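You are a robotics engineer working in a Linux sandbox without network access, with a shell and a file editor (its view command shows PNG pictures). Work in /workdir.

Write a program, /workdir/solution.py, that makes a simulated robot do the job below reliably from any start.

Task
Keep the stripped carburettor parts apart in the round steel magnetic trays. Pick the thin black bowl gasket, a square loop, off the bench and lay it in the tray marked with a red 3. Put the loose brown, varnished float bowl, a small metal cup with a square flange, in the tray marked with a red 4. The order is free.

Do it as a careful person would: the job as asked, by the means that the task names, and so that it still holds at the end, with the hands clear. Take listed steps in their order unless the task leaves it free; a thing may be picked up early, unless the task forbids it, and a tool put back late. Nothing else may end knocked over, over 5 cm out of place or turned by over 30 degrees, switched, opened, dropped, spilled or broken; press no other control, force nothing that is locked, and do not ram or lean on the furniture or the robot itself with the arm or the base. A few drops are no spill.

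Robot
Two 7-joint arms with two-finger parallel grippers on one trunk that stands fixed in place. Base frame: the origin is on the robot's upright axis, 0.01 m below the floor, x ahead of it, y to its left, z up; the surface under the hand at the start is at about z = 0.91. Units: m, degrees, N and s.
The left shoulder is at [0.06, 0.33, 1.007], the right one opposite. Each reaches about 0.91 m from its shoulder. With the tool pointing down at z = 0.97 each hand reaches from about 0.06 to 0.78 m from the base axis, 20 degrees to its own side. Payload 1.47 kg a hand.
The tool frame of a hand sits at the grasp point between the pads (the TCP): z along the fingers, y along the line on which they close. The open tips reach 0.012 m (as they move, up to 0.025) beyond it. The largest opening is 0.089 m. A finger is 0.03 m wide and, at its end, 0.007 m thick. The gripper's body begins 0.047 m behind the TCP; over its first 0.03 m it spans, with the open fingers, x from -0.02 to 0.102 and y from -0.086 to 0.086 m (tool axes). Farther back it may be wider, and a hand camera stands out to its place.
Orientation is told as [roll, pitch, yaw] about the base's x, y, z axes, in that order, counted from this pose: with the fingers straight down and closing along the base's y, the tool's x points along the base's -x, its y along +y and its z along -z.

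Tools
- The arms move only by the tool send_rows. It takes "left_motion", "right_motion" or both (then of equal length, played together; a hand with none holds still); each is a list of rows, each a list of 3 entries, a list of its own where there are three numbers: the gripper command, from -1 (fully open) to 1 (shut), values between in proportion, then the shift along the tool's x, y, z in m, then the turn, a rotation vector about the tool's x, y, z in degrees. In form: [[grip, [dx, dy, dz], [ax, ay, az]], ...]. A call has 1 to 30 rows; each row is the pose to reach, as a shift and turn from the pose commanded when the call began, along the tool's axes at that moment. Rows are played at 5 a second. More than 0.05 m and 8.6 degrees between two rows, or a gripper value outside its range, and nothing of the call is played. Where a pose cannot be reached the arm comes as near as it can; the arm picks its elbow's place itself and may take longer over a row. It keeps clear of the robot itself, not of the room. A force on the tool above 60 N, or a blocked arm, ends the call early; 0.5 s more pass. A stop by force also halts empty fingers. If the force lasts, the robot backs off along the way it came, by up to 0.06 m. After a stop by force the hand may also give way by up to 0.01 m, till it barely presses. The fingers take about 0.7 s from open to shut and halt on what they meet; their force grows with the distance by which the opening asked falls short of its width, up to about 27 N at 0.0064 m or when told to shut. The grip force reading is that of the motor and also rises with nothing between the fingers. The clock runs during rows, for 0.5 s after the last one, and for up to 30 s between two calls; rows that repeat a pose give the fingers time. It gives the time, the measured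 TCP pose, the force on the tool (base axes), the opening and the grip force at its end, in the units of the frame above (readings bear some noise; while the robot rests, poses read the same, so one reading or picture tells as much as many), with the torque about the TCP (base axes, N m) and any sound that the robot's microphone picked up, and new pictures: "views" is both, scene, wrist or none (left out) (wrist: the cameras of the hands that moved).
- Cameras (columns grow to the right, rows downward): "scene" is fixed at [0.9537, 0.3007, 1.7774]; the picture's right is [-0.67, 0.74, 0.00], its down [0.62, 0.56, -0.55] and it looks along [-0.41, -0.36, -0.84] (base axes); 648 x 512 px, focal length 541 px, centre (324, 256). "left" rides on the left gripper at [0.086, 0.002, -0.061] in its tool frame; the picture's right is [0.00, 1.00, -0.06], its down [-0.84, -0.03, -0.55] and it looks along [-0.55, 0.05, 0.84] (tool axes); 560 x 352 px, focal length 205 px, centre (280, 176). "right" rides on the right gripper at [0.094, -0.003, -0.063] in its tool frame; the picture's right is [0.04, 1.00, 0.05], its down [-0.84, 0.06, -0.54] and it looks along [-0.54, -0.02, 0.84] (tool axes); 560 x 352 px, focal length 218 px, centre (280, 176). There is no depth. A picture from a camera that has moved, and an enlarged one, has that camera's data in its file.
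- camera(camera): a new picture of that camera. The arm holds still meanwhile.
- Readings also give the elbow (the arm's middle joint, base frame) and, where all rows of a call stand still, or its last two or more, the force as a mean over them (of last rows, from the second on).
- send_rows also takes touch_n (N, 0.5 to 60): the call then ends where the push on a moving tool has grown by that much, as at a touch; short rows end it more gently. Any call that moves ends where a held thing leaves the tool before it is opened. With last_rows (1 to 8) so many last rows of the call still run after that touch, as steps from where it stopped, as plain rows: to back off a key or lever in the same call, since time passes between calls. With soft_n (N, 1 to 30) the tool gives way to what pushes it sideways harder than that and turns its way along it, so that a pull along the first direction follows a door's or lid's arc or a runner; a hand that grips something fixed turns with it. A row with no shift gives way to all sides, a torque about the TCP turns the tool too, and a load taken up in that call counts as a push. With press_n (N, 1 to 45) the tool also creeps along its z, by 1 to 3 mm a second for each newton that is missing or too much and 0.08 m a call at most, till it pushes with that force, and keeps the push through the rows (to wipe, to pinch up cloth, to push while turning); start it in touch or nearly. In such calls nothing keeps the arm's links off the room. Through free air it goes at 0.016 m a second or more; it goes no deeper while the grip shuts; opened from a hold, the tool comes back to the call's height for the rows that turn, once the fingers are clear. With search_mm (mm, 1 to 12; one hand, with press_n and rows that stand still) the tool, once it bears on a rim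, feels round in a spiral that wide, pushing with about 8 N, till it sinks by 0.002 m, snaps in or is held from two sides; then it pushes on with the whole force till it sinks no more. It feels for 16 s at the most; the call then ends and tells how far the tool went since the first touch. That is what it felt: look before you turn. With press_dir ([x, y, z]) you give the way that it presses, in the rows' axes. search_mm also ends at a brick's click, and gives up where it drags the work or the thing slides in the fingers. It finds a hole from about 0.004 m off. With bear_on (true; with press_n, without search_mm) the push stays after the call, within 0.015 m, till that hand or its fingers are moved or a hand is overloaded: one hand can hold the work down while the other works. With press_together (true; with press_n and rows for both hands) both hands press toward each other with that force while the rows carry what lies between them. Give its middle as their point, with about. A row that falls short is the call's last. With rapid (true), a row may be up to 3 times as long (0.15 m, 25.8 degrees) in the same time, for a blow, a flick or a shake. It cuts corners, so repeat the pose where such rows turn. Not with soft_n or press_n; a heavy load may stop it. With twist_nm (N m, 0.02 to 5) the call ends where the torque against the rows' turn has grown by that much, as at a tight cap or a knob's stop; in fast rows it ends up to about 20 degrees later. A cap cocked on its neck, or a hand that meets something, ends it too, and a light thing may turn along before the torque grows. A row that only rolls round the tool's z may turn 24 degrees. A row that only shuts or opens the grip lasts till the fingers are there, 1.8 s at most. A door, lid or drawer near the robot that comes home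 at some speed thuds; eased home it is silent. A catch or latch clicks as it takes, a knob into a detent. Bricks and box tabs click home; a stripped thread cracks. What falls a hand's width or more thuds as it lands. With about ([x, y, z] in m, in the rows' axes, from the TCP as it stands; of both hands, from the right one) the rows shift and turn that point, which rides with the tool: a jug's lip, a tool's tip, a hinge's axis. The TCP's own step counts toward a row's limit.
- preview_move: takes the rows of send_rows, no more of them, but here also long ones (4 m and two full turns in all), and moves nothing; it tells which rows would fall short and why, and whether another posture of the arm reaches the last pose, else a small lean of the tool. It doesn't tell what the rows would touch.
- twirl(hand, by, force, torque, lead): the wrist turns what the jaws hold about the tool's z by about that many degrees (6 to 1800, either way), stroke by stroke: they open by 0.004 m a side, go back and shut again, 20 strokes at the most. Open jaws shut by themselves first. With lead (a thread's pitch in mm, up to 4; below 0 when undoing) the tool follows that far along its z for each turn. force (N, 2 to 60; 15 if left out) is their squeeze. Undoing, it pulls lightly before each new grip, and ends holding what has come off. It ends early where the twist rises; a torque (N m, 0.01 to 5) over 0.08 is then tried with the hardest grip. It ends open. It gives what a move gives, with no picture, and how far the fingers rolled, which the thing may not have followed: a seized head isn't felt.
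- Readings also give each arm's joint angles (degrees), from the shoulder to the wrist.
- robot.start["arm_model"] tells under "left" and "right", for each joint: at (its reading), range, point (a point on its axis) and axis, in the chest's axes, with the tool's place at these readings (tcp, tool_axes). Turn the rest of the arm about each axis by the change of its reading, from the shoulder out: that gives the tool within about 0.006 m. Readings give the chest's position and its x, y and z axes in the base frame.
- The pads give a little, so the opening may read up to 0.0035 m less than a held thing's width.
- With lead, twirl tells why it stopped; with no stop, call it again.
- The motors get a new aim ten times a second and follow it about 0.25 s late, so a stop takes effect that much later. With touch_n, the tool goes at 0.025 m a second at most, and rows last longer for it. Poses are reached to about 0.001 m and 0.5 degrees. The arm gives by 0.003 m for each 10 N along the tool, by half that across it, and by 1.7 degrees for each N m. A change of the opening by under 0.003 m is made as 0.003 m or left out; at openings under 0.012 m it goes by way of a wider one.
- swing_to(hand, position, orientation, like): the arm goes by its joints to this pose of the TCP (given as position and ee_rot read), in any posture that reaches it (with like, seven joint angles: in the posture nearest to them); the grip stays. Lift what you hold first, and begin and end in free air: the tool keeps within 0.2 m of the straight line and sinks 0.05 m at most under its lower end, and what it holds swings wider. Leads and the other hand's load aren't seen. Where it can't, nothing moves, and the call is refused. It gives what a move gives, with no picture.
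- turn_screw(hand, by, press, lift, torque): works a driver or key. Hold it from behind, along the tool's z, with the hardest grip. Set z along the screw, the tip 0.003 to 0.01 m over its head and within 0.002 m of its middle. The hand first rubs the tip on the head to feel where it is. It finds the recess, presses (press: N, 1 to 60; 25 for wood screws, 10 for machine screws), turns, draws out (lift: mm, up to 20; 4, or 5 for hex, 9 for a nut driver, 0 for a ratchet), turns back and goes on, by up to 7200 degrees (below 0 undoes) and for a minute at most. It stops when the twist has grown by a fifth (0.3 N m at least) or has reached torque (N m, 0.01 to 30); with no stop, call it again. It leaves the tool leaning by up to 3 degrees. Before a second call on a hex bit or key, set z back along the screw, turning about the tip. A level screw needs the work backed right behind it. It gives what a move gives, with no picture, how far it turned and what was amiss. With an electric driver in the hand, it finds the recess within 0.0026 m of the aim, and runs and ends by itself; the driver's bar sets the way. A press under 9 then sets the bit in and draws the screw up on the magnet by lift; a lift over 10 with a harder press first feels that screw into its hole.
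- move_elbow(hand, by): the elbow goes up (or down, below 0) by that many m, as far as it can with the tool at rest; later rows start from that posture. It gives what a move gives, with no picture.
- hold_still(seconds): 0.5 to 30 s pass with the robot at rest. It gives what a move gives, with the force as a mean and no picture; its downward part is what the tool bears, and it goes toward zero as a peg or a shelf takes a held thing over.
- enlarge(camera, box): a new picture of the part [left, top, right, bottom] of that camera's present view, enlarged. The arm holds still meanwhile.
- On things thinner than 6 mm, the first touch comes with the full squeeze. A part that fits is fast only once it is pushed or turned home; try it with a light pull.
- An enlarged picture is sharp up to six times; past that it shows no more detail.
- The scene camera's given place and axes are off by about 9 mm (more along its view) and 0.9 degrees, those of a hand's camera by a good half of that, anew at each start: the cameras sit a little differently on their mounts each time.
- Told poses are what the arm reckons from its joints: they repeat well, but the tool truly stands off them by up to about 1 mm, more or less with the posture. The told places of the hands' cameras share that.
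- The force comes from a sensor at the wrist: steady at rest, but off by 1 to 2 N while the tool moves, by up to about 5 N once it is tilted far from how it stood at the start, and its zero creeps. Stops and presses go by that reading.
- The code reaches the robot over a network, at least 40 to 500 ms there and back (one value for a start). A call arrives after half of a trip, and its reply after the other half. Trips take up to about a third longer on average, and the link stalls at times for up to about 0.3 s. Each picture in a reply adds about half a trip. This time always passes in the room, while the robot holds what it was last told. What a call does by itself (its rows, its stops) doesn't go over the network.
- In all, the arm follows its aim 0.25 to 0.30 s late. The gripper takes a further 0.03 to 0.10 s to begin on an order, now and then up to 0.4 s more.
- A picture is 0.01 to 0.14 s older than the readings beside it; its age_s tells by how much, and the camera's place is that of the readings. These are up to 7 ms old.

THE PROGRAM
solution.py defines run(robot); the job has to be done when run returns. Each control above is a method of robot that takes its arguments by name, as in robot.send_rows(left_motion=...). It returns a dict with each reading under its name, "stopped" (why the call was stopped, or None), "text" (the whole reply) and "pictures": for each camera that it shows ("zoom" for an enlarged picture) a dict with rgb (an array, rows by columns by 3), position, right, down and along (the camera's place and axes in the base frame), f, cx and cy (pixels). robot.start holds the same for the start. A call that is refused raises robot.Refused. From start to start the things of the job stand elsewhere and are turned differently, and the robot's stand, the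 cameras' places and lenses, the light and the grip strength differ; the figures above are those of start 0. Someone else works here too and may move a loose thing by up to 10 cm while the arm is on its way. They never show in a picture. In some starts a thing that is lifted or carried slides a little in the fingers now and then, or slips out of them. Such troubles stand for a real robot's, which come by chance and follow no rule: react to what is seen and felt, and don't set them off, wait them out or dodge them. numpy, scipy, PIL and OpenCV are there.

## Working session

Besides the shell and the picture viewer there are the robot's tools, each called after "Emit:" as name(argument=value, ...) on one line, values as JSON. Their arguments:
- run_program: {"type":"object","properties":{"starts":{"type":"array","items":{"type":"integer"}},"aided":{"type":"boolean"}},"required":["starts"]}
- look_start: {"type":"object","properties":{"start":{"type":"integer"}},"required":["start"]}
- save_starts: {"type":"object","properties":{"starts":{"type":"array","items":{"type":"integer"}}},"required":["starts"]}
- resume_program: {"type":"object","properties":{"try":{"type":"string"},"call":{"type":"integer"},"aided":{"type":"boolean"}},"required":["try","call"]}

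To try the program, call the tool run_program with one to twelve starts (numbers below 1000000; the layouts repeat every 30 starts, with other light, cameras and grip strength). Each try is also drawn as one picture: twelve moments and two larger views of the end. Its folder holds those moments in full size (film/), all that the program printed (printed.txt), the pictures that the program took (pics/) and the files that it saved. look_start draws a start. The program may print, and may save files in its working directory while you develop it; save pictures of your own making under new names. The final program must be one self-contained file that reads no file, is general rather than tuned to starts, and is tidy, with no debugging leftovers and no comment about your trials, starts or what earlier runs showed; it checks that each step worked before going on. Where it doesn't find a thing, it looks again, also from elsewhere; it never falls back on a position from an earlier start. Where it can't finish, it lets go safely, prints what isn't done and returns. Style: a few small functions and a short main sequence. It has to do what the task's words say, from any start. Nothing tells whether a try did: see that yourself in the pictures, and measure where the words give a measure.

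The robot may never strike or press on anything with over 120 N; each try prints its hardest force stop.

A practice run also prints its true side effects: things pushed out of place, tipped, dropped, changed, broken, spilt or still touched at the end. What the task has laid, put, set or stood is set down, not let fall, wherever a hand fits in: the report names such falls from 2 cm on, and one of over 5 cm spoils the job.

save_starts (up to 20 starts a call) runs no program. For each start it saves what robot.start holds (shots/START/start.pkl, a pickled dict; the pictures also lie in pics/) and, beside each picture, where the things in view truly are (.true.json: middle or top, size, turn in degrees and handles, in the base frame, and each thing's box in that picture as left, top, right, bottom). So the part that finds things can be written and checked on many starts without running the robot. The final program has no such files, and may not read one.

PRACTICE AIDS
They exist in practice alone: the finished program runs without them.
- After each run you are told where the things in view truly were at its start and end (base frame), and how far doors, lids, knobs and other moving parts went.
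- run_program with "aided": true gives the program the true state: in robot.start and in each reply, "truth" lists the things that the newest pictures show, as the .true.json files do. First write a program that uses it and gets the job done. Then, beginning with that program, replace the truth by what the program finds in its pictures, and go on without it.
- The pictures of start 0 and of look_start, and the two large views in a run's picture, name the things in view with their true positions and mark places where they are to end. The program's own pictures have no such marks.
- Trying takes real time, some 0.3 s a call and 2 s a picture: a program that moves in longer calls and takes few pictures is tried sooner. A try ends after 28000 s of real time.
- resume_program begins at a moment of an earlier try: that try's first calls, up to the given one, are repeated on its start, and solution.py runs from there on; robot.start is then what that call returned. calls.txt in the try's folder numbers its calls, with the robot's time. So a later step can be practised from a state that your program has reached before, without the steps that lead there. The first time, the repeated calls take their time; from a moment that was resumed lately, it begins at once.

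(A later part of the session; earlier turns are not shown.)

Emit:
run_program(starts=[1021,1024,1027,1030,1036,1046,1047,1048,1049,1020,1023,1043])

```text
start 1021: the program ran to its end; ended at 167 s after 82 calls; force stops 0; side effects: none; picture: runs/027_start1021/film.png
truly, at the start (base frame, m): hardened old gasket middle [0.407, 0.066, 0.906], turned -98.0 degrees; magnetic tray 3 top [0.887, 0.102, 0.917], turned -103.0 degrees; spare float bowl middle [0.351, -0.089, 0.935], turned -23.0 degrees; magnetic tray 4 top [0.792, -0.087, 0.917], turned 31.0 degrees; choke lever middle [0.6, 0.169, 0.979], turned to -0.0 degrees (shut 0.0, open 72.0); float bowl middle [0.572, 0.192, 0.923], turned -78.0 degrees; float bowl middle [0.556, 0.265, 0.923], turned -78.0 degrees; throttle lever middle [0.649, 0.167, 1.007], turned to -0.0 degrees (shut 0.0, open 55.0); float bowl middle [0.587, 0.118, 0.923], turned -78.0 degrees; carburettor bank middle [0.63, 0.166, 0.96], turned -78.0 degrees; steel washer middle [0.536, -0.191, 0.906], turned -40.0 degrees; top cover middle [0.665, 0.212, 1.009], turned -78.0 degrees; top cover middle [0.65, 0.285, 1.009], turned -78.0 degrees; float bowl middle [0.603, 0.044, 0.923], turned -78.0 degrees; top cover middle [0.681, 0.138, 1.009], turned -78.0 degrees; top cover middle [0.697, 0.064, 1.009], turned -78.0 degrees
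truly, at the end (base frame, m): hardened old gasket middle [0.887, 0.108, 0.918], turned -96.0 degrees; magnetic tray 3 top [0.887, 0.105, 0.917], turned -103.0 degrees; spare float bowl middle [0.791, -0.086, 0.946], turned -47.0 degrees; magnetic tray 4 top [0.792, -0.087, 0.917], turned 31.0 degrees; top cover middle [0.65, 0.285, 1.009], turned -78.0 degrees; float bowl middle [0.556, 0.265, 0.923], turned -78.0 degrees; choke lever middle [0.6, 0.169, 0.979], turned to -0.0 degrees (shut 0.0, open 72.0); top cover middle [0.665, 0.212, 1.009], turned -78.0 degrees; steel washer middle [0.536, -0.191, 0.906], turned -40.0 degrees; float bowl middle [0.572, 0.192, 0.923], turned -78.0 degrees; throttle lever middle [0.649, 0.167, 1.007], turned to -0.0 degrees (shut 0.0, open 55.0); steel washer middle [0.604, -0.264, 0.906], turned -126.0 degrees; carburettor bank middle [0.63, 0.166, 0.96], turned -78.0 degrees; top cover middle [0.681, 0.138, 1.009], turned -78.0 degrees; jet spanner middle [0.688, -0.342, 0.907], turned -41.0 degrees; steel washer middle [0.643, -0.219, 0.906], turned -65.0 degrees
truly, parts that move: choke lever turns from 0 (shut) to 72 (open) degrees: -0 at the start, -0 to -0 on the way, -0 at the end; throttle lever turns from 0 (shut) to 55 (open) degrees: -0 at the start, -0 to -0 on the way, -0 at the end; third drain screw turns from 0 (shut) to 360 (open) degrees: 0 at the start, 0 to 0 on the way, 0 at the end; second drain screw turns from 0 (shut) to 360 (open) degrees: 0 at the start, 0 to 0 on the way, 0 at the end; first drain screw turns from 0 (shut) to 360 (open) degrees: 0 at the start, 0 to 0 on the way, 0 at the end
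The gasket lies in tray 3.
The float bowl lies in tray 4.

start 1024: the program ran to its end; ended at 157 s after 82 calls; force stops 0; side effects: none; picture: runs/027_start1024/film.png
truly, at the start (base frame, m): hardened old gasket middle [0.257, 0.194, 0.908], turned -27.0 degrees; magnetic tray 3 top [0.867, 0.145, 0.919], turned 105.0 degrees; spare float bowl middle [0.402, -0.126, 0.936], turned 168.0 degrees; magnetic tray 4 top [0.683, -0.007, 0.919], turned 59.0 degrees; choke lever middle [0.565, 0.263, 0.981], turned to -0.0 degrees (shut 0.0, open 72.0); throttle lever middle [0.614, 0.258, 1.009], turned to -0.0 degrees (shut 0.0, open 55.0); steel washer middle [0.555, -0.095, 0.908], turned -43.0 degrees; float bowl middle [0.55, 0.212, 0.925], turned -80.0 degrees; carburettor bank middle [0.595, 0.258, 0.962], turned -80.0 degrees; top cover middle [0.645, 0.228, 1.011], turned -80.0 degrees; steel washer middle [0.586, -0.139, 0.908], turned -43.0 degrees; float bowl middle [0.563, 0.138, 0.925], turned -80.0 degrees; float bowl middle [0.538, 0.286, 0.925], turned -80.0 degrees; jet spanner middle [0.583, -0.229, 0.909], turned -61.0 degrees; top cover middle [0.657, 0.154, 1.011], turned -80.0 degrees; top cover middle [0.632, 0.302, 1.011], turned -80.0 degrees
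truly, at the end (base frame, m): hardened old gasket middle [0.87, 0.148, 0.92], turned 76.0 degrees; magnetic tray 3 top [0.867, 0.147, 0.919], turned 105.0 degrees; spare float bowl middle [0.684, -0.007, 0.948], turned 149.0 degrees; magnetic tray 4 top [0.683, -0.007, 0.919], turned 59.0 degrees; top cover middle [0.62, 0.376, 1.011], turned -80.0 degrees; choke lever middle [0.565, 0.263, 0.981], turned to -0.0 degrees (shut 0.0, open 72.0); top cover middle [0.632, 0.302, 1.011], turned -80.0 degrees; throttle lever middle [0.614, 0.258, 1.009], turned to -0.0 degrees (shut 0.0, open 55.0); float bowl middle [0.525, 0.36, 0.925], turned -80.0 degrees; float bowl middle [0.538, 0.286, 0.925], turned -80.0 degrees; carburettor bank middle [0.595, 0.258, 0.962], turned -80.0 degrees; top cover middle [0.645, 0.228, 1.011], turned -80.0 degrees; caliper slider middle [0.515, -0.493, 0.914], slid to 0.06 (shut 0.0, open 0.15); digital caliper middle [0.536, -0.496, 0.912], turned -70.0 degrees; float bowl middle [0.55, 0.212, 0.925], turned -80.0 degrees; jet spanner middle [0.583, -0.229, 0.909], turned -61.0 degrees
truly, parts that move: choke lever turns from 0 (shut) to 72 (open) degrees: -0 at the start, -0 to -0 on the way, -0 at the end; throttle lever turns from 0 (shut) to 55 (open) degrees: -0 at the start, -0 to -0 on the way, -0 at the end; caliper slider slides from 0 (shut) to 150 (open) mm: 60 at the start, 60 to 60 on the way, 60 at the end; third drain screw turns from 0 (shut) to 360 (open) degrees: 0 at the start, 0 to 0 on the way, 0 at the end
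The gasket lies in tray 3.
The float bowl lies in tray 4.

start 1027: the program ran to its end; ended at 193 s after 82 calls; force stops 0; side effects: none; picture: runs/027_start1027/film.png
truly, at the start (base frame, m): hardened old gasket middle [0.322, 0.135, 0.9], turned 15.0 degrees; magnetic tray 3 top [0.847, 0.583, 0.91], turned 35.0 degrees; spare float bowl middle [0.514, 0.088, 0.928], turned -17.0 degrees; magnetic tray 4 top [0.817, 0.363, 0.91], turned 118.0 degrees; choke lever middle [0.468, 0.372, 0.973], turned to -0.0 degrees (shut 0.0, open 72.0); top cover middle [0.417, 0.488, 1.003], turned -31.0 degrees; throttle lever middle [0.503, 0.407, 1.001], turned to -0.0 degrees (shut 0.0, open 55.0); top cover middle [0.481, 0.449, 1.003], turned -31.0 degrees; float bowl middle [0.368, 0.406, 0.916], turned -31.0 degrees; float bowl middle [0.432, 0.367, 0.916], turned -31.0 degrees; carburettor bank middle [0.491, 0.392, 0.954], turned -31.0 degrees; first drain screw middle [0.384, 0.387, 0.906], turned to 0.0 degrees (shut 0.0, open 360.0); top cover middle [0.546, 0.41, 1.003], turned -31.0 degrees; float bowl middle [0.497, 0.328, 0.916], turned -31.0 degrees; top cover middle [0.61, 0.372, 1.003], turned -31.0 degrees; float bowl middle [0.561, 0.29, 0.916], turned -31.0 degrees
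truly, at the end (base frame, m): hardened old gasket middle [0.849, 0.576, 0.912], turned 11.0 degrees; magnetic tray 3 top [0.848, 0.579, 0.91], turned 36.0 degrees; spare float bowl middle [0.816, 0.363, 0.94], turned 61.0 degrees; magnetic tray 4 top [0.817, 0.363, 0.91], turned 118.0 degrees; throttle lever middle [0.503, 0.407, 1.001], turned to -0.0 degrees (shut 0.0, open 55.0); top cover middle [0.481, 0.449, 1.003], turned -31.0 degrees; choke lever middle [0.468, 0.372, 0.973], turned to -0.0 degrees (shut 0.0, open 72.0); top cover middle [0.417, 0.488, 1.003], turned -31.0 degrees; top cover middle [0.546, 0.41, 1.003], turned -31.0 degrees; carburettor bank middle [0.491, 0.392, 0.954], turned -31.0 degrees; top cover middle [0.61, 0.372, 1.003], turned -31.0 degrees; float bowl middle [0.432, 0.367, 0.916], turned -31.0 degrees; float bowl middle [0.368, 0.406, 0.916], turned -31.0 degrees; float bowl middle [0.497, 0.328, 0.916], turned -31.0 degrees; float bowl middle [0.561, 0.29, 0.916], turned -31.0 degrees; magnetic tray middle [0.597, 0.651, 0.915], turned -39.0 degrees
truly, parts that move: choke lever turns from 0 (shut) to 72 (open) degrees: -0 at the start, -0 to -0 on the way, -0 at the end; throttle lever turns from 0 (shut) to 55 (open) degrees: -0 at the start, -0 to -0 on the way, -0 at the end; first drain screw turns from 0 (shut) to 360 (open) degrees: 0 at the start, 0 to 0 on the way, 0 at the end; second drain screw turns from 0 (shut) to 360 (open) degrees: 0 at the start, 0 to 0 on the way, 0 at the end
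The gasket lies in tray 3.
The float bowl lies in tray 4.

start 1030: the program ran to its end; ended at 231 s after 127 calls; force stops 0; side effects: none; picture: runs/027_start1030/film.png
truly, at the start (base frame, m): hardened old gasket middle [0.381, 0.088, 0.908], turned -13.0 degrees; magnetic tray 3 top [0.873, 0.294, 0.919], turned -42.0 degrees; spare float bowl middle [0.767, -0.258, 0.936], turned 96.0 degrees; magnetic tray 4 top [0.871, 0.069, 0.919], turned 53.0 degrees; float bowl middle [0.49, 0.223, 0.925], turned -41.0 degrees; top cover middle [0.552, 0.295, 1.011], turned -41.0 degrees; choke lever middle [0.582, 0.172, 0.981], turned to -0.0 degrees (shut 0.0, open 72.0); float bowl middle [0.547, 0.173, 0.925], turned -41.0 degrees; top cover middle [0.609, 0.245, 1.011], turned -41.0 degrees; throttle lever middle [0.623, 0.2, 1.009], turned to -0.0 degrees (shut 0.0, open 55.0); carburettor bank middle [0.609, 0.187, 0.962], turned -41.0 degrees; float bowl middle [0.603, 0.124, 0.925], turned -41.0 degrees; top cover middle [0.666, 0.196, 1.011], turned -41.0 degrees; float bowl middle [0.66, 0.074, 0.925], turned -41.0 degrees; top cover middle [0.723, 0.147, 1.011], turned -41.0 degrees
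truly, at the end (base frame, m): hardened old gasket middle [0.874, 0.294, 0.92], turned -18.0 degrees; magnetic tray 3 top [0.873, 0.295, 0.919], turned -42.0 degrees; spare float bowl middle [0.869, 0.068, 0.948], turned 95.0 degrees; magnetic tray 4 top [0.871, 0.069, 0.919], turned 53.0 degrees; top cover middle [0.552, 0.295, 1.011], turned -41.0 degrees; top cover middle [0.609, 0.245, 1.011], turned -41.0 degrees; float bowl middle [0.49, 0.223, 0.925], turned -41.0 degrees; throttle lever middle [0.623, 0.2, 1.009], turned to -0.0 degrees (shut 0.0, open 55.0); choke lever middle [0.582, 0.172, 0.981], turned to -0.0 degrees (shut 0.0, open 72.0); carburettor bank middle [0.609, 0.187, 0.962], turned -41.0 degrees; top cover middle [0.666, 0.196, 1.011], turned -41.0 degrees; float bowl middle [0.547, 0.173, 0.925], turned -41.0 degrees; rag middle [0.368, 0.597, 0.926], its own corners [[0.272, 0.597, 0.91], [0.361, 0.486, 0.91], [0.454, 0.582, 0.912], [0.388, 0.691, 0.934]], 29% lying open; magnetic tray middle [0.641, 0.536, 0.926], turned -49.0 degrees; float bowl middle [0.603, 0.124, 0.925], turned -41.0 degrees; top cover middle [0.723, 0.147, 1.011], turned -41.0 degrees
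truly, parts that move: choke lever turns from 0 (shut) to 72 (open) degrees: -0 at the start, -0 to -0 on the way, -0 at the end; throttle lever turns from 0 (shut) to 55 (open) degrees: -0 at the start, -0 to -0 on the way, -0 at the end; first drain screw turns from 0 (shut) to 360 (open) degrees: 0 at the start, 0 to 0 on the way, 0 at the end; second drain screw turns from 0 (shut) to 360 (open) degrees: 0 at the start, 0 to 0 on the way, 0 at the end
The gasket lies in tray 3.
The float bowl lies in tray 4.

start 1036: the program ran to its end; ended at 183 s after 89 calls; force stops 0; side effects: none; picture: runs/027_start1036/film.png
truly, at the start (base frame, m): hardened old gasket middle [0.298, 0.312, 0.896], turned 173.0 degrees; magnetic tray 3 top [0.745, 0.187, 0.907], turned 108.0 degrees; spare float bowl middle [0.257, 0.068, 0.924], turned 32.0 degrees; magnetic tray 4 top [0.746, 0.018, 0.907], turned 6.0 degrees; choke lever middle [0.515, 0.271, 0.969], turned to -0.0 degrees (shut 0.0, open 72.0); throttle lever middle [0.564, 0.267, 0.997], turned to -0.0 degrees (shut 0.0, open 55.0); float bowl middle [0.488, 0.294, 0.913], turned -80.0 degrees; float bowl middle [0.501, 0.22, 0.913], turned -80.0 degrees; carburettor bank middle [0.545, 0.266, 0.95], turned -80.0 degrees; float bowl middle [0.474, 0.368, 0.913], turned -80.0 degrees; top cover middle [0.582, 0.311, 0.999], turned -80.0 degrees; steel washer middle [0.501, -0.09, 0.896], turned -101.0 degrees; top cover middle [0.595, 0.237, 0.999], turned -80.0 degrees; float bowl middle [0.514, 0.146, 0.913], turned -80.0 degrees; top cover middle [0.568, 0.385, 0.999], turned -80.0 degrees; steel washer middle [0.512, -0.147, 0.896], turned -70.0 degrees
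truly, at the end (base frame, m): hardened old gasket middle [0.747, 0.189, 0.908], turned -150.0 degrees; magnetic tray 3 top [0.746, 0.188, 0.907], turned 107.0 degrees; spare float bowl middle [0.744, 0.016, 0.936], turned -39.0 degrees; magnetic tray 4 top [0.746, 0.018, 0.907], turned 6.0 degrees; top cover middle [0.568, 0.385, 0.999], turned -80.0 degrees; top cover middle [0.582, 0.311, 0.999], turned -80.0 degrees; choke lever middle [0.515, 0.271, 0.969], turned to -0.0 degrees (shut 0.0, open 72.0); throttle lever middle [0.564, 0.267, 0.997], turned to -0.0 degrees (shut 0.0, open 55.0); float bowl middle [0.474, 0.368, 0.913], turned -80.0 degrees; carburettor bank middle [0.545, 0.266, 0.95], turned -80.0 degrees; top cover middle [0.595, 0.237, 0.999], turned -80.0 degrees; float bowl middle [0.488, 0.294, 0.913], turned -80.0 degrees; float bowl middle [0.501, 0.22, 0.913], turned -80.0 degrees; jet spanner middle [0.523, -0.273, 0.897], turned 7.0 degrees; caliper slider middle [0.477, -0.494, 0.902], slid to 0.06 (shut 0.0, open 0.15); digital caliper middle [0.498, -0.495, 0.9], turned -61.0 degrees
truly, parts that move: choke lever turns from 0 (shut) to 72 (open) degrees: -0 at the start, -0 to -0 on the way, -0 at the end; throttle lever turns from 0 (shut) to 55 (open) degrees: -0 at the start, -0 to -0 on the way, -0 at the end; caliper slider slides from 0 (shut) to 150 (open) mm: 60 at the start, 60 to 60 on the way, 60 at the end; first drain screw turns from 0 (shut) to 360 (open) degrees: 0 at the start, 0 to 0 on the way, 0 at the end; second drain screw turns from 0 (shut) to 360 (open) degrees: 0 at the start, 0 to 0 on the way, 0 at the end; third drain screw turns from 0 (shut) to 360 (open) degrees: 0 at the start, 0 to 0 on the way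, 0 at the end; fourth drain screw turns from 0 (shut) to 360 (open) degrees: 0 at the start, 0 to 0 on the way, 0 at the end
The gasket lies in tray 3.
The float bowl lies in tray 4.

start 1046: the program ran to its end; ended at 162 s after 82 calls; force stops 0; side effects: none; picture: runs/027_start1046/film.png
truly, at the start (base frame, m): hardened old gasket middle [0.429, 0.138, 0.897], turned -164.0 degrees; magnetic tray 3 top [0.863, 0.163, 0.908], turned -93.0 degrees; spare float bowl middle [0.326, -0.088, 0.925], turned 55.0 degrees; magnetic tray 4 top [0.738, -0.014, 0.908], turned -87.0 degrees; choke lever middle [0.565, 0.28, 0.97], turned to -0.0 degrees (shut 0.0, open 72.0); steel washer middle [0.506, -0.096, 0.897], turned -109.0 degrees; throttle lever middle [0.614, 0.272, 0.998], turned to -0.0 degrees (shut 0.0, open 55.0); steel washer middle [0.505, -0.055, 0.897], turned -69.0 degrees; float bowl middle [0.553, 0.156, 0.913], turned -85.0 degrees; top cover middle [0.648, 0.164, 1.0], turned -85.0 degrees; float bowl middle [0.546, 0.231, 0.913], turned -85.0 degrees; top cover middle [0.642, 0.239, 1.0], turned -85.0 degrees; steel washer middle [0.528, -0.069, 0.897], turned -110.0 degrees; jet spanner middle [0.533, -0.199, 0.898], turned -18.0 degrees; carburettor bank middle [0.594, 0.273, 0.951], turned -85.0 degrees; float bowl middle [0.54, 0.306, 0.913], turned -85.0 degrees
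truly, at the end (base frame, m): hardened old gasket middle [0.863, 0.163, 0.909], turned -168.0 degrees; magnetic tray 3 top [0.863, 0.163, 0.908], turned -93.0 degrees; spare float bowl middle [0.738, -0.013, 0.937], turned 54.0 degrees; magnetic tray 4 top [0.738, -0.014, 0.908], turned -87.0 degrees; choke lever middle [0.565, 0.28, 0.97], turned to -0.0 degrees (shut 0.0, open 72.0); top cover middle [0.628, 0.389, 1.0], turned -85.0 degrees; throttle lever middle [0.614, 0.272, 0.998], turned to -0.0 degrees (shut 0.0, open 55.0); top cover middle [0.635, 0.314, 1.0], turned -85.0 degrees; float bowl middle [0.533, 0.381, 0.914], turned -85.0 degrees; float bowl middle [0.54, 0.306, 0.913], turned -85.0 degrees; carburettor bank middle [0.594, 0.273, 0.951], turned -85.0 degrees; caliper slider middle [0.434, -0.471, 0.902], slid to 0.06 (shut 0.0, open 0.15); digital caliper middle [0.455, -0.478, 0.901], turned -79.0 degrees; top cover middle [0.642, 0.239, 1.0], turned -85.0 degrees; float bowl middle [0.546, 0.231, 0.913], turned -85.0 degrees; jet spanner middle [0.533, -0.199, 0.898], turned -18.0 degrees
truly, parts that move: choke lever turns from 0 (shut) to 72 (open) degrees: -0 at the start, -0 to -0 on the way, -0 at the end; throttle lever turns from 0 (shut) to 55 (open) degrees: -0 at the start, -0 to -0 on the way, -0 at the end; caliper slider slides from 0 (shut) to 150 (open) mm: 60 at the start, 60 to 60 on the way, 60 at the end; third drain screw turns from 0 (shut) to 360 (open) degrees: 0 at the start, 0 to 0 on the way, 0 at the end
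The gasket lies in tray 3.
The float bowl lies in tray 4.

start 1047: the program ran to its end; ended at 167 s after 82 calls; force stops 0; side effects: none; picture: runs/027_start1047/film.png
truly, at the start (base frame, m): hardened old gasket middle [0.407, 0.024, 0.899], turned -145.0 degrees; magnetic tray 3 top [0.879, 0.134, 0.909], turned -78.0 degrees; spare float bowl middle [0.312, 0.147, 0.927], turned -138.0 degrees; magnetic tray 4 top [0.799, -0.049, 0.909], turned -91.0 degrees; steel washer middle [0.464, -0.071, 0.899], turned -65.0 degrees; steel washer middle [0.454, -0.189, 0.899], turned -111.0 degrees; steel washer middle [0.525, -0.139, 0.899], turned -88.0 degrees; choke lever middle [0.583, 0.253, 0.972], turned to -0.0 degrees (shut 0.0, open 72.0); jet spanner middle [0.566, -0.269, 0.9], turned -20.0 degrees; float bowl middle [0.567, 0.129, 0.915], turned -87.0 degrees; throttle lever middle [0.631, 0.243, 1.0], turned to -0.0 degrees (shut 0.0, open 55.0); float bowl middle [0.563, 0.204, 0.915], turned -87.0 degrees; carburettor bank middle [0.612, 0.244, 0.953], turned -87.0 degrees; top cover middle [0.658, 0.209, 1.002], turned -87.0 degrees; top cover middle [0.663, 0.134, 1.002], turned -87.0 degrees; float bowl middle [0.559, 0.279, 0.915], turned -87.0 degrees
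truly, at the end (base frame, m): hardened old gasket middle [0.878, 0.135, 0.911], turned 167.0 degrees; magnetic tray 3 top [0.879, 0.133, 0.909], turned -78.0 degrees; spare float bowl middle [0.8, -0.048, 0.939], turned 120.0 degrees; magnetic tray 4 top [0.799, -0.049, 0.909], turned -91.0 degrees; choke lever middle [0.583, 0.253, 0.972], turned to -0.0 degrees (shut 0.0, open 72.0); top cover middle [0.65, 0.36, 1.002], turned -87.0 degrees; float bowl middle [0.554, 0.354, 0.915], turned -87.0 degrees; throttle lever middle [0.631, 0.243, 1.0], turned to -0.0 degrees (shut 0.0, open 55.0); top cover middle [0.654, 0.285, 1.002], turned -87.0 degrees; float bowl middle [0.559, 0.279, 0.915], turned -87.0 degrees; carburettor bank middle [0.612, 0.244, 0.953], turned -87.0 degrees; caliper slider middle [0.51, -0.503, 0.904], slid to 0.06 (shut 0.0, open 0.15); digital caliper middle [0.531, -0.506, 0.903], turned -69.0 degrees; brass brush middle [0.583, -0.349, 0.909], turned -20.0 degrees; jet spanner middle [0.566, -0.269, 0.9], turned -20.0 degrees; top cover middle [0.658, 0.209, 1.002], turned -87.0 degrees
truly, parts that move: choke lever turns from 0 (shut) to 72 (open) degrees: -0 at the start, -0 to -0 on the way, -0 at the end; throttle lever turns from 0 (shut) to 55 (open) degrees: -0 at the start, -0 to -0 on the way, -0 at the end; caliper slider slides from 0 (shut) to 150 (open) mm: 60 at the start, 60 to 60 on the way, 60 at the end; fourth drain screw turns from 0 (shut) to 360 (open) degrees: 0 at the start, 0 to 0 on the way, 0 at the end; third drain screw turns from 0 (shut) to 360 (open) degrees: 0 at the start, 0 to 0 on the way, 0 at the end
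The gasket lies in tray 3.
The float bowl lies in tray 4.

start 1048: the program ran to its end; ended at 169 s after 82 calls; force stops 0; side effects: none; picture: runs/027_start1048/film.png
truly, at the start (base frame, m): hardened old gasket middle [0.377, 0.012, 0.894], turned 61.0 degrees; magnetic tray 3 top [0.854, 0.047, 0.904], turned -99.0 degrees; spare float bowl middle [0.648, -0.098, 0.922], turned 52.0 degrees; magnetic tray 4 top [0.852, -0.106, 0.904], turned -93.0 degrees; choke lever middle [0.571, 0.155, 0.967], turned to -0.0 degrees (shut 0.0, open 72.0); throttle lever middle [0.62, 0.146, 0.995], turned to -0.0 degrees (shut 0.0, open 55.0); steel washer middle [0.523, -0.222, 0.894], turned -113.0 degrees; float bowl middle [0.546, 0.18, 0.91], turned -85.0 degrees; carburettor bank middle [0.6, 0.147, 0.948], turned -85.0 degrees; float bowl middle [0.552, 0.105, 0.91], turned -85.0 degrees; top cover middle [0.641, 0.188, 0.997], turned -85.0 degrees; float bowl middle [0.54, 0.255, 0.91], turned -85.0 degrees; top cover middle [0.648, 0.113, 0.997], turned -85.0 degrees; top cover middle [0.635, 0.263, 0.997], turned -85.0 degrees; steel washer middle [0.551, -0.28, 0.894], turned -61.0 degrees; jet spanner middle [0.539, -0.331, 0.895], turned 0.0 degrees
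truly, at the end (base frame, m): hardened old gasket middle [0.853, 0.043, 0.906], turned 62.0 degrees; magnetic tray 3 top [0.854, 0.046, 0.904], turned -99.0 degrees; spare float bowl middle [0.854, -0.106, 0.934], turned 32.0 degrees; magnetic tray 4 top [0.853, -0.106, 0.904], turned -93.0 degrees; top cover middle [0.635, 0.263, 0.997], turned -85.0 degrees; float bowl middle [0.54, 0.255, 0.91], turned -85.0 degrees; jet spanner middle [0.539, -0.331, 0.895], turned 0.0 degrees; steel washer middle [0.551, -0.28, 0.894], turned -61.0 degrees; choke lever middle [0.571, 0.155, 0.967], turned to -0.0 degrees (shut 0.0, open 72.0); top cover middle [0.641, 0.188, 0.997], turned -85.0 degrees; steel washer middle [0.523, -0.222, 0.894], turned -113.0 degrees; throttle lever middle [0.62, 0.146, 0.995], turned to -0.0 degrees (shut 0.0, open 55.0); float bowl middle [0.546, 0.18, 0.91], turned -85.0 degrees; steel washer middle [0.573, -0.248, 0.894], turned -106.0 degrees; carburettor bank middle [0.6, 0.147, 0.948], turned -85.0 degrees; caliper slider middle [0.51, -0.587, 0.899], slid to 0.06 (shut 0.0, open 0.15)
truly, parts that move: choke lever turns from 0 (shut) to 72 (open) degrees: -0 at the start, -0 to -0 on the way, -0 at the end; throttle lever turns from 0 (shut) to 55 (open) degrees: -0 at the start, -0 to -0 on the way, -0 at the end; caliper slider slides from 0 (shut) to 150 (open) mm: 60 at the start, 60 to 60 on the way, 60 at the end; fourth drain screw turns from 0 (shut) to 360 (open) degrees: 0 at the start, 0 to 0 on the way, 0 at the end; third drain screw turns from 0 (shut) to 360 (open) degrees: 0 at the start, 0 to 0 on the way, 0 at the end; forcing bolt turns from 0 (shut) to 360 (open) degrees: -0 at the start, -0 to -0 on the way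, -0 at the end
The gasket lies in tray 3.
The float bowl lies in tray 4.

start 1049: the program ran to its end; ended at 252 s after 117 calls; force stops 0; side effects: none; picture: runs/027_start1049/film.png
truly, at the start (base frame, m): hardened old gasket middle [0.349, -0.028, 0.895], turned -180.0 degrees; magnetic tray 3 top [0.841, 0.111, 0.906], turned -97.0 degrees; spare float bowl middle [0.402, -0.133, 0.923], turned -123.0 degrees; magnetic tray 4 top [0.604, -0.054, 0.906], turned 111.0 degrees; choke lever middle [0.566, 0.228, 0.968], turned to -0.0 degrees (shut 0.0, open 72.0); steel washer middle [0.471, -0.169, 0.895], turned -113.0 degrees; throttle lever middle [0.615, 0.219, 0.996], turned to -0.0 degrees (shut 0.0, open 55.0); float bowl middle [0.547, 0.179, 0.912], turned -86.0 degrees; float bowl middle [0.553, 0.104, 0.912], turned -86.0 degrees; carburettor bank middle [0.595, 0.22, 0.949], turned -86.0 degrees; top cover middle [0.642, 0.186, 0.998], turned -86.0 degrees; top cover middle [0.648, 0.111, 0.998], turned -86.0 degrees; float bowl middle [0.541, 0.254, 0.912], turned -86.0 degrees; steel washer middle [0.532, -0.182, 0.895], turned -51.0 degrees; steel washer middle [0.534, -0.162, 0.895], turned -86.0 degrees; top cover middle [0.637, 0.261, 0.998], turned -86.0 degrees
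truly, at the end (base frame, m): hardened old gasket middle [0.84, 0.113, 0.907], turned -174.0 degrees; magnetic tray 3 top [0.842, 0.109, 0.906], turned -97.0 degrees; spare float bowl middle [0.604, -0.052, 0.935], turned -125.0 degrees; magnetic tray 4 top [0.604, -0.054, 0.906], turned 111.0 degrees; top cover middle [0.631, 0.336, 0.998], turned -86.0 degrees; choke lever middle [0.566, 0.228, 0.968], turned to -0.0 degrees (shut 0.0, open 72.0); float bowl middle [0.536, 0.329, 0.912], turned -86.0 degrees; top cover middle [0.637, 0.261, 0.998], turned -86.0 degrees; throttle lever middle [0.615, 0.219, 0.996], turned to -0.0 degrees (shut 0.0, open 55.0); float bowl middle [0.541, 0.254, 0.912], turned -86.0 degrees; carburettor bank middle [0.595, 0.22, 0.949], turned -86.0 degrees; caliper slider middle [0.434, -0.512, 0.901], slid to 0.06 (shut 0.0, open 0.15); digital caliper middle [0.449, -0.526, 0.899], turned -104.0 degrees; jet spanner middle [0.544, -0.261, 0.896], turned -34.0 degrees; top cover middle [0.642, 0.186, 0.998], turned -86.0 degrees; brass brush middle [0.589, -0.402, 0.906], turned -13.0 degrees
truly, parts that move: choke lever turns from 0 (shut) to 72 (open) degrees: -0 at the start, -0 to -0 on the way, -0 at the end; throttle lever turns from 0 (shut) to 55 (open) degrees: -0 at the start, -0 to -0 on the way, -0 at the end; first drain screw turns from 0 (shut) to 360 (open) degrees: 0 at the start, 0 to 0 on the way, 0 at the end; caliper slider slides from 0 (shut) to 150 (open) mm: 60 at the start, 60 to 60 on the way, 60 at the end
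gasket: it slipped out of the fingers
The gasket lies in tray 3.
The float bowl lies in tray 4.

start 1020: the program ran to its end; ended at 175 s after 86 calls; force stops 0; side effects: none; picture: runs/027_start1020/film.png
truly, at the start (base frame, m): hardened old gasket middle [0.462, -0.174, 0.911], turned 18.0 degrees; magnetic tray 3 top [0.876, 0.096, 0.921], turned -79.0 degrees; spare float bowl middle [0.356, -0.074, 0.939], turned 97.0 degrees; magnetic tray 4 top [0.801, -0.094, 0.921], turned -77.0 degrees; choke lever middle [0.567, 0.16, 0.984], turned to -0.0 degrees (shut 0.0, open 72.0); throttle lever middle [0.616, 0.16, 1.011], turned to -0.0 degrees (shut 0.0, open 55.0); float bowl middle [0.538, 0.181, 0.927], turned -76.0 degrees; float bowl middle [0.557, 0.109, 0.927], turned -76.0 degrees; carburettor bank middle [0.597, 0.158, 0.965], turned -76.0 degrees; float bowl middle [0.519, 0.254, 0.927], turned -76.0 degrees; steel washer middle [0.528, -0.22, 0.911], turned -119.0 degrees; top cover middle [0.631, 0.205, 1.014], turned -76.0 degrees; top cover middle [0.649, 0.132, 1.014], turned -76.0 degrees; steel washer middle [0.524, -0.27, 0.911], turned -51.0 degrees; float bowl middle [0.576, 0.036, 0.927], turned -76.0 degrees; top cover middle [0.612, 0.278, 1.014], turned -76.0 degrees
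truly, at the end (base frame, m): hardened old gasket middle [0.879, 0.094, 0.923], turned -28.0 degrees; magnetic tray 3 top [0.876, 0.096, 0.921], turned -79.0 degrees; spare float bowl middle [0.8, -0.093, 0.95], turned 100.0 degrees; magnetic tray 4 top [0.801, -0.094, 0.921], turned -77.0 degrees; top cover middle [0.612, 0.278, 1.014], turned -76.0 degrees; float bowl middle [0.519, 0.254, 0.927], turned -76.0 degrees; steel washer middle [0.524, -0.27, 0.911], turned -51.0 degrees; top cover middle [0.631, 0.205, 1.014], turned -76.0 degrees; choke lever middle [0.567, 0.16, 0.984], turned to -0.0 degrees (shut 0.0, open 72.0); steel washer middle [0.528, -0.22, 0.911], turned -119.0 degrees; throttle lever middle [0.616, 0.16, 1.011], turned to -0.0 degrees (shut 0.0, open 55.0); float bowl middle [0.538, 0.181, 0.927], turned -76.0 degrees; jet spanner middle [0.623, -0.38, 0.912], turned 3.0 degrees; steel washer middle [0.613, -0.303, 0.911], turned -67.0 degrees; carburettor bank middle [0.597, 0.158, 0.965], turned -76.0 degrees; top cover middle [0.649, 0.132, 1.014], turned -76.0 degrees
truly, parts that move: choke lever turns from 0 (shut) to 72 (open) degrees: -0 at the start, -0 to -0 on the way, -0 at the end; throttle lever turns from 0 (shut) to 55 (open) degrees: -0 at the start, -0 to -0 on the way, -0 at the end; fourth drain screw turns from 0 (shut) to 360 (open) degrees: 0 at the start, 0 to 0 on the way, 0 at the end; third drain screw turns from 0 (shut) to 360 (open) degrees: 0 at the start, 0 to 0 on the way, 0 at the end
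The gasket lies in tray 3.
The float bowl lies in tray 4.

start 1023: the program ran to its end; ended at 178 s after 85 calls; force stops 0; side effects: none; picture: runs/027_start1023/film.png
truly, at the start (base frame, m): hardened old gasket middle [0.275, -0.098, 0.902], turned 35.0 degrees; magnetic tray 3 top [0.837, 0.074, 0.912], turned -78.0 degrees; spare float bowl middle [0.533, -0.104, 0.93], turned 87.0 degrees; magnetic tray 4 top [0.739, -0.107, 0.912], turned 24.0 degrees; choke lever middle [0.543, 0.188, 0.975], turned to -0.0 degrees (shut 0.0, open 72.0); throttle lever middle [0.591, 0.179, 1.002], turned to -0.0 degrees (shut 0.0, open 55.0); float bowl middle [0.523, 0.139, 0.918], turned -86.0 degrees; carburettor bank middle [0.572, 0.18, 0.956], turned -86.0 degrees; float bowl middle [0.518, 0.214, 0.918], turned -86.0 degrees; float bowl middle [0.529, 0.064, 0.918], turned -86.0 degrees; top cover middle [0.619, 0.146, 1.005], turned -86.0 degrees; top cover middle [0.613, 0.221, 1.005], turned -86.0 degrees; top cover middle [0.624, 0.071, 1.005], turned -86.0 degrees; float bowl middle [0.513, 0.289, 0.918], turned -86.0 degrees; top cover middle [0.608, 0.296, 1.005], turned -86.0 degrees; steel washer middle [0.458, -0.163, 0.902], turned -86.0 degrees
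truly, at the end (base frame, m): hardened old gasket middle [0.837, 0.071, 0.913], turned 41.0 degrees; magnetic tray 3 top [0.836, 0.073, 0.912], turned -78.0 degrees; spare float bowl middle [0.739, -0.108, 0.941], turned 84.0 degrees; magnetic tray 4 top [0.739, -0.107, 0.912], turned 24.0 degrees; top cover middle [0.608, 0.296, 1.005], turned -86.0 degrees; jet spanner middle [0.47, -0.356, 0.903], turned 5.0 degrees; float bowl middle [0.513, 0.289, 0.918], turned -86.0 degrees; top cover middle [0.613, 0.221, 1.005], turned -86.0 degrees; choke lever middle [0.543, 0.188, 0.975], turned to -0.0 degrees (shut 0.0, open 72.0); throttle lever middle [0.591, 0.179, 1.002], turned to -0.0 degrees (shut 0.0, open 55.0); steel washer middle [0.513, -0.267, 0.902], turned -135.0 degrees; brass brush middle [0.552, -0.411, 0.912], turned 8.0 degrees; float bowl middle [0.518, 0.214, 0.918], turned -86.0 degrees; carburettor bank middle [0.572, 0.18, 0.956], turned -86.0 degrees; steel washer middle [0.504, -0.204, 0.902], turned -90.0 degrees; top cover middle [0.619, 0.146, 1.005], turned -86.0 degrees
truly, parts that move: choke lever turns from 0 (shut) to 72 (open) degrees: -0 at the start, -0 to -0 on the way, -0 at the end; throttle lever turns from 0 (shut) to 55 (open) degrees: -0 at the start, -0 to -0 on the way, -0 at the end; caliper slider slides from 0 (shut) to 150 (open) mm: 60 at the start, 60 to 60 on the way, 60 at the end
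The gasket lies in tray 3.
The float bowl lies in tray 4.

start 1043: the program ran to its end; ended at 187 s after 83 calls; force stops 0; side effects: none; picture: runs/027_start1043/film.png
truly, at the start (base frame, m): hardened old gasket middle [0.371, -0.078, 0.892], turned 139.0 degrees; magnetic tray 3 top [0.845, 0.179, 0.902], turned -85.0 degrees; spare float bowl middle [0.417, 0.036, 0.92], turned -114.0 degrees; magnetic tray 4 top [0.856, 0.02, 0.902], turned -84.0 degrees; choke lever middle [0.554, 0.253, 0.965], turned to -0.0 degrees (shut 0.0, open 72.0); throttle lever middle [0.604, 0.25, 0.992], turned to -0.0 degrees (shut 0.0, open 55.0); float bowl middle [0.542, 0.201, 0.908], turned -78.0 degrees; float bowl middle [0.557, 0.128, 0.908], turned -78.0 degrees; carburettor bank middle [0.584, 0.248, 0.945], turned -78.0 degrees; top cover middle [0.635, 0.22, 0.995], turned -78.0 degrees; top cover middle [0.65, 0.147, 0.995], turned -78.0 degrees; float bowl middle [0.527, 0.275, 0.908], turned -78.0 degrees; steel washer middle [0.494, -0.12, 0.892], turned -74.0 degrees; top cover middle [0.62, 0.294, 0.995], turned -78.0 degrees; steel washer middle [0.526, -0.077, 0.892], turned -49.0 degrees; float bowl middle [0.512, 0.349, 0.908], turned -78.0 degrees
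truly, at the end (base frame, m): hardened old gasket middle [0.843, 0.181, 0.903], turned 140.0 degrees; magnetic tray 3 top [0.844, 0.178, 0.902], turned -84.0 degrees; spare float bowl middle [0.856, 0.02, 0.931], turned -110.0 degrees; magnetic tray 4 top [0.856, 0.02, 0.902], turned -84.0 degrees; top cover middle [0.605, 0.368, 0.995], turned -78.0 degrees; choke lever middle [0.554, 0.253, 0.965], turned to -0.0 degrees (shut 0.0, open 72.0); top cover middle [0.62, 0.294, 0.995], turned -78.0 degrees; throttle lever middle [0.604, 0.25, 0.992], turned to -0.0 degrees (shut 0.0, open 55.0); float bowl middle [0.512, 0.349, 0.908], turned -78.0 degrees; carburettor bank middle [0.584, 0.248, 0.945], turned -78.0 degrees; float bowl middle [0.527, 0.275, 0.908], turned -78.0 degrees; top cover middle [0.635, 0.22, 0.995], turned -78.0 degrees; float bowl middle [0.542, 0.201, 0.908], turned -78.0 degrees; jet spanner middle [0.582, -0.234, 0.893], turned 9.0 degrees; top cover middle [0.65, 0.147, 0.995], turned -78.0 degrees; caliper slider middle [0.568, -0.551, 0.897], slid to 0.06 (shut 0.0, open 0.15)
truly, parts that move: choke lever turns from 0 (shut) to 72 (open) degrees: -0 at the start, -0 to -0 on the way, -0 at the end; throttle lever turns from 0 (shut) to 55 (open) degrees: -0 at the start, -0 to -0 on the way, -0 at the end; caliper slider slides from 0 (shut) to 150 (open) mm: 60 at the start, 60 to 60 on the way, 60 at the end; fourth drain screw turns from 0 (shut) to 360 (open) degrees: 0 at the start, 0 to 0 on the way, 0 at the end; third drain screw turns from 0 (shut) to 360 (open) degrees: 0 at the start, 0 to 0 on the way, 0 at the end
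The gasket lies in tray 3.
The float bowl lies in tray 4.
```

```bash
cd /workdir; cp solution.py dev/final_027.py; grep -v ' lies in tray' runs/027_*/printed.txt
```

```text
runs/027_start1049/printed.txt:gasket: it slipped out of the fingers
```

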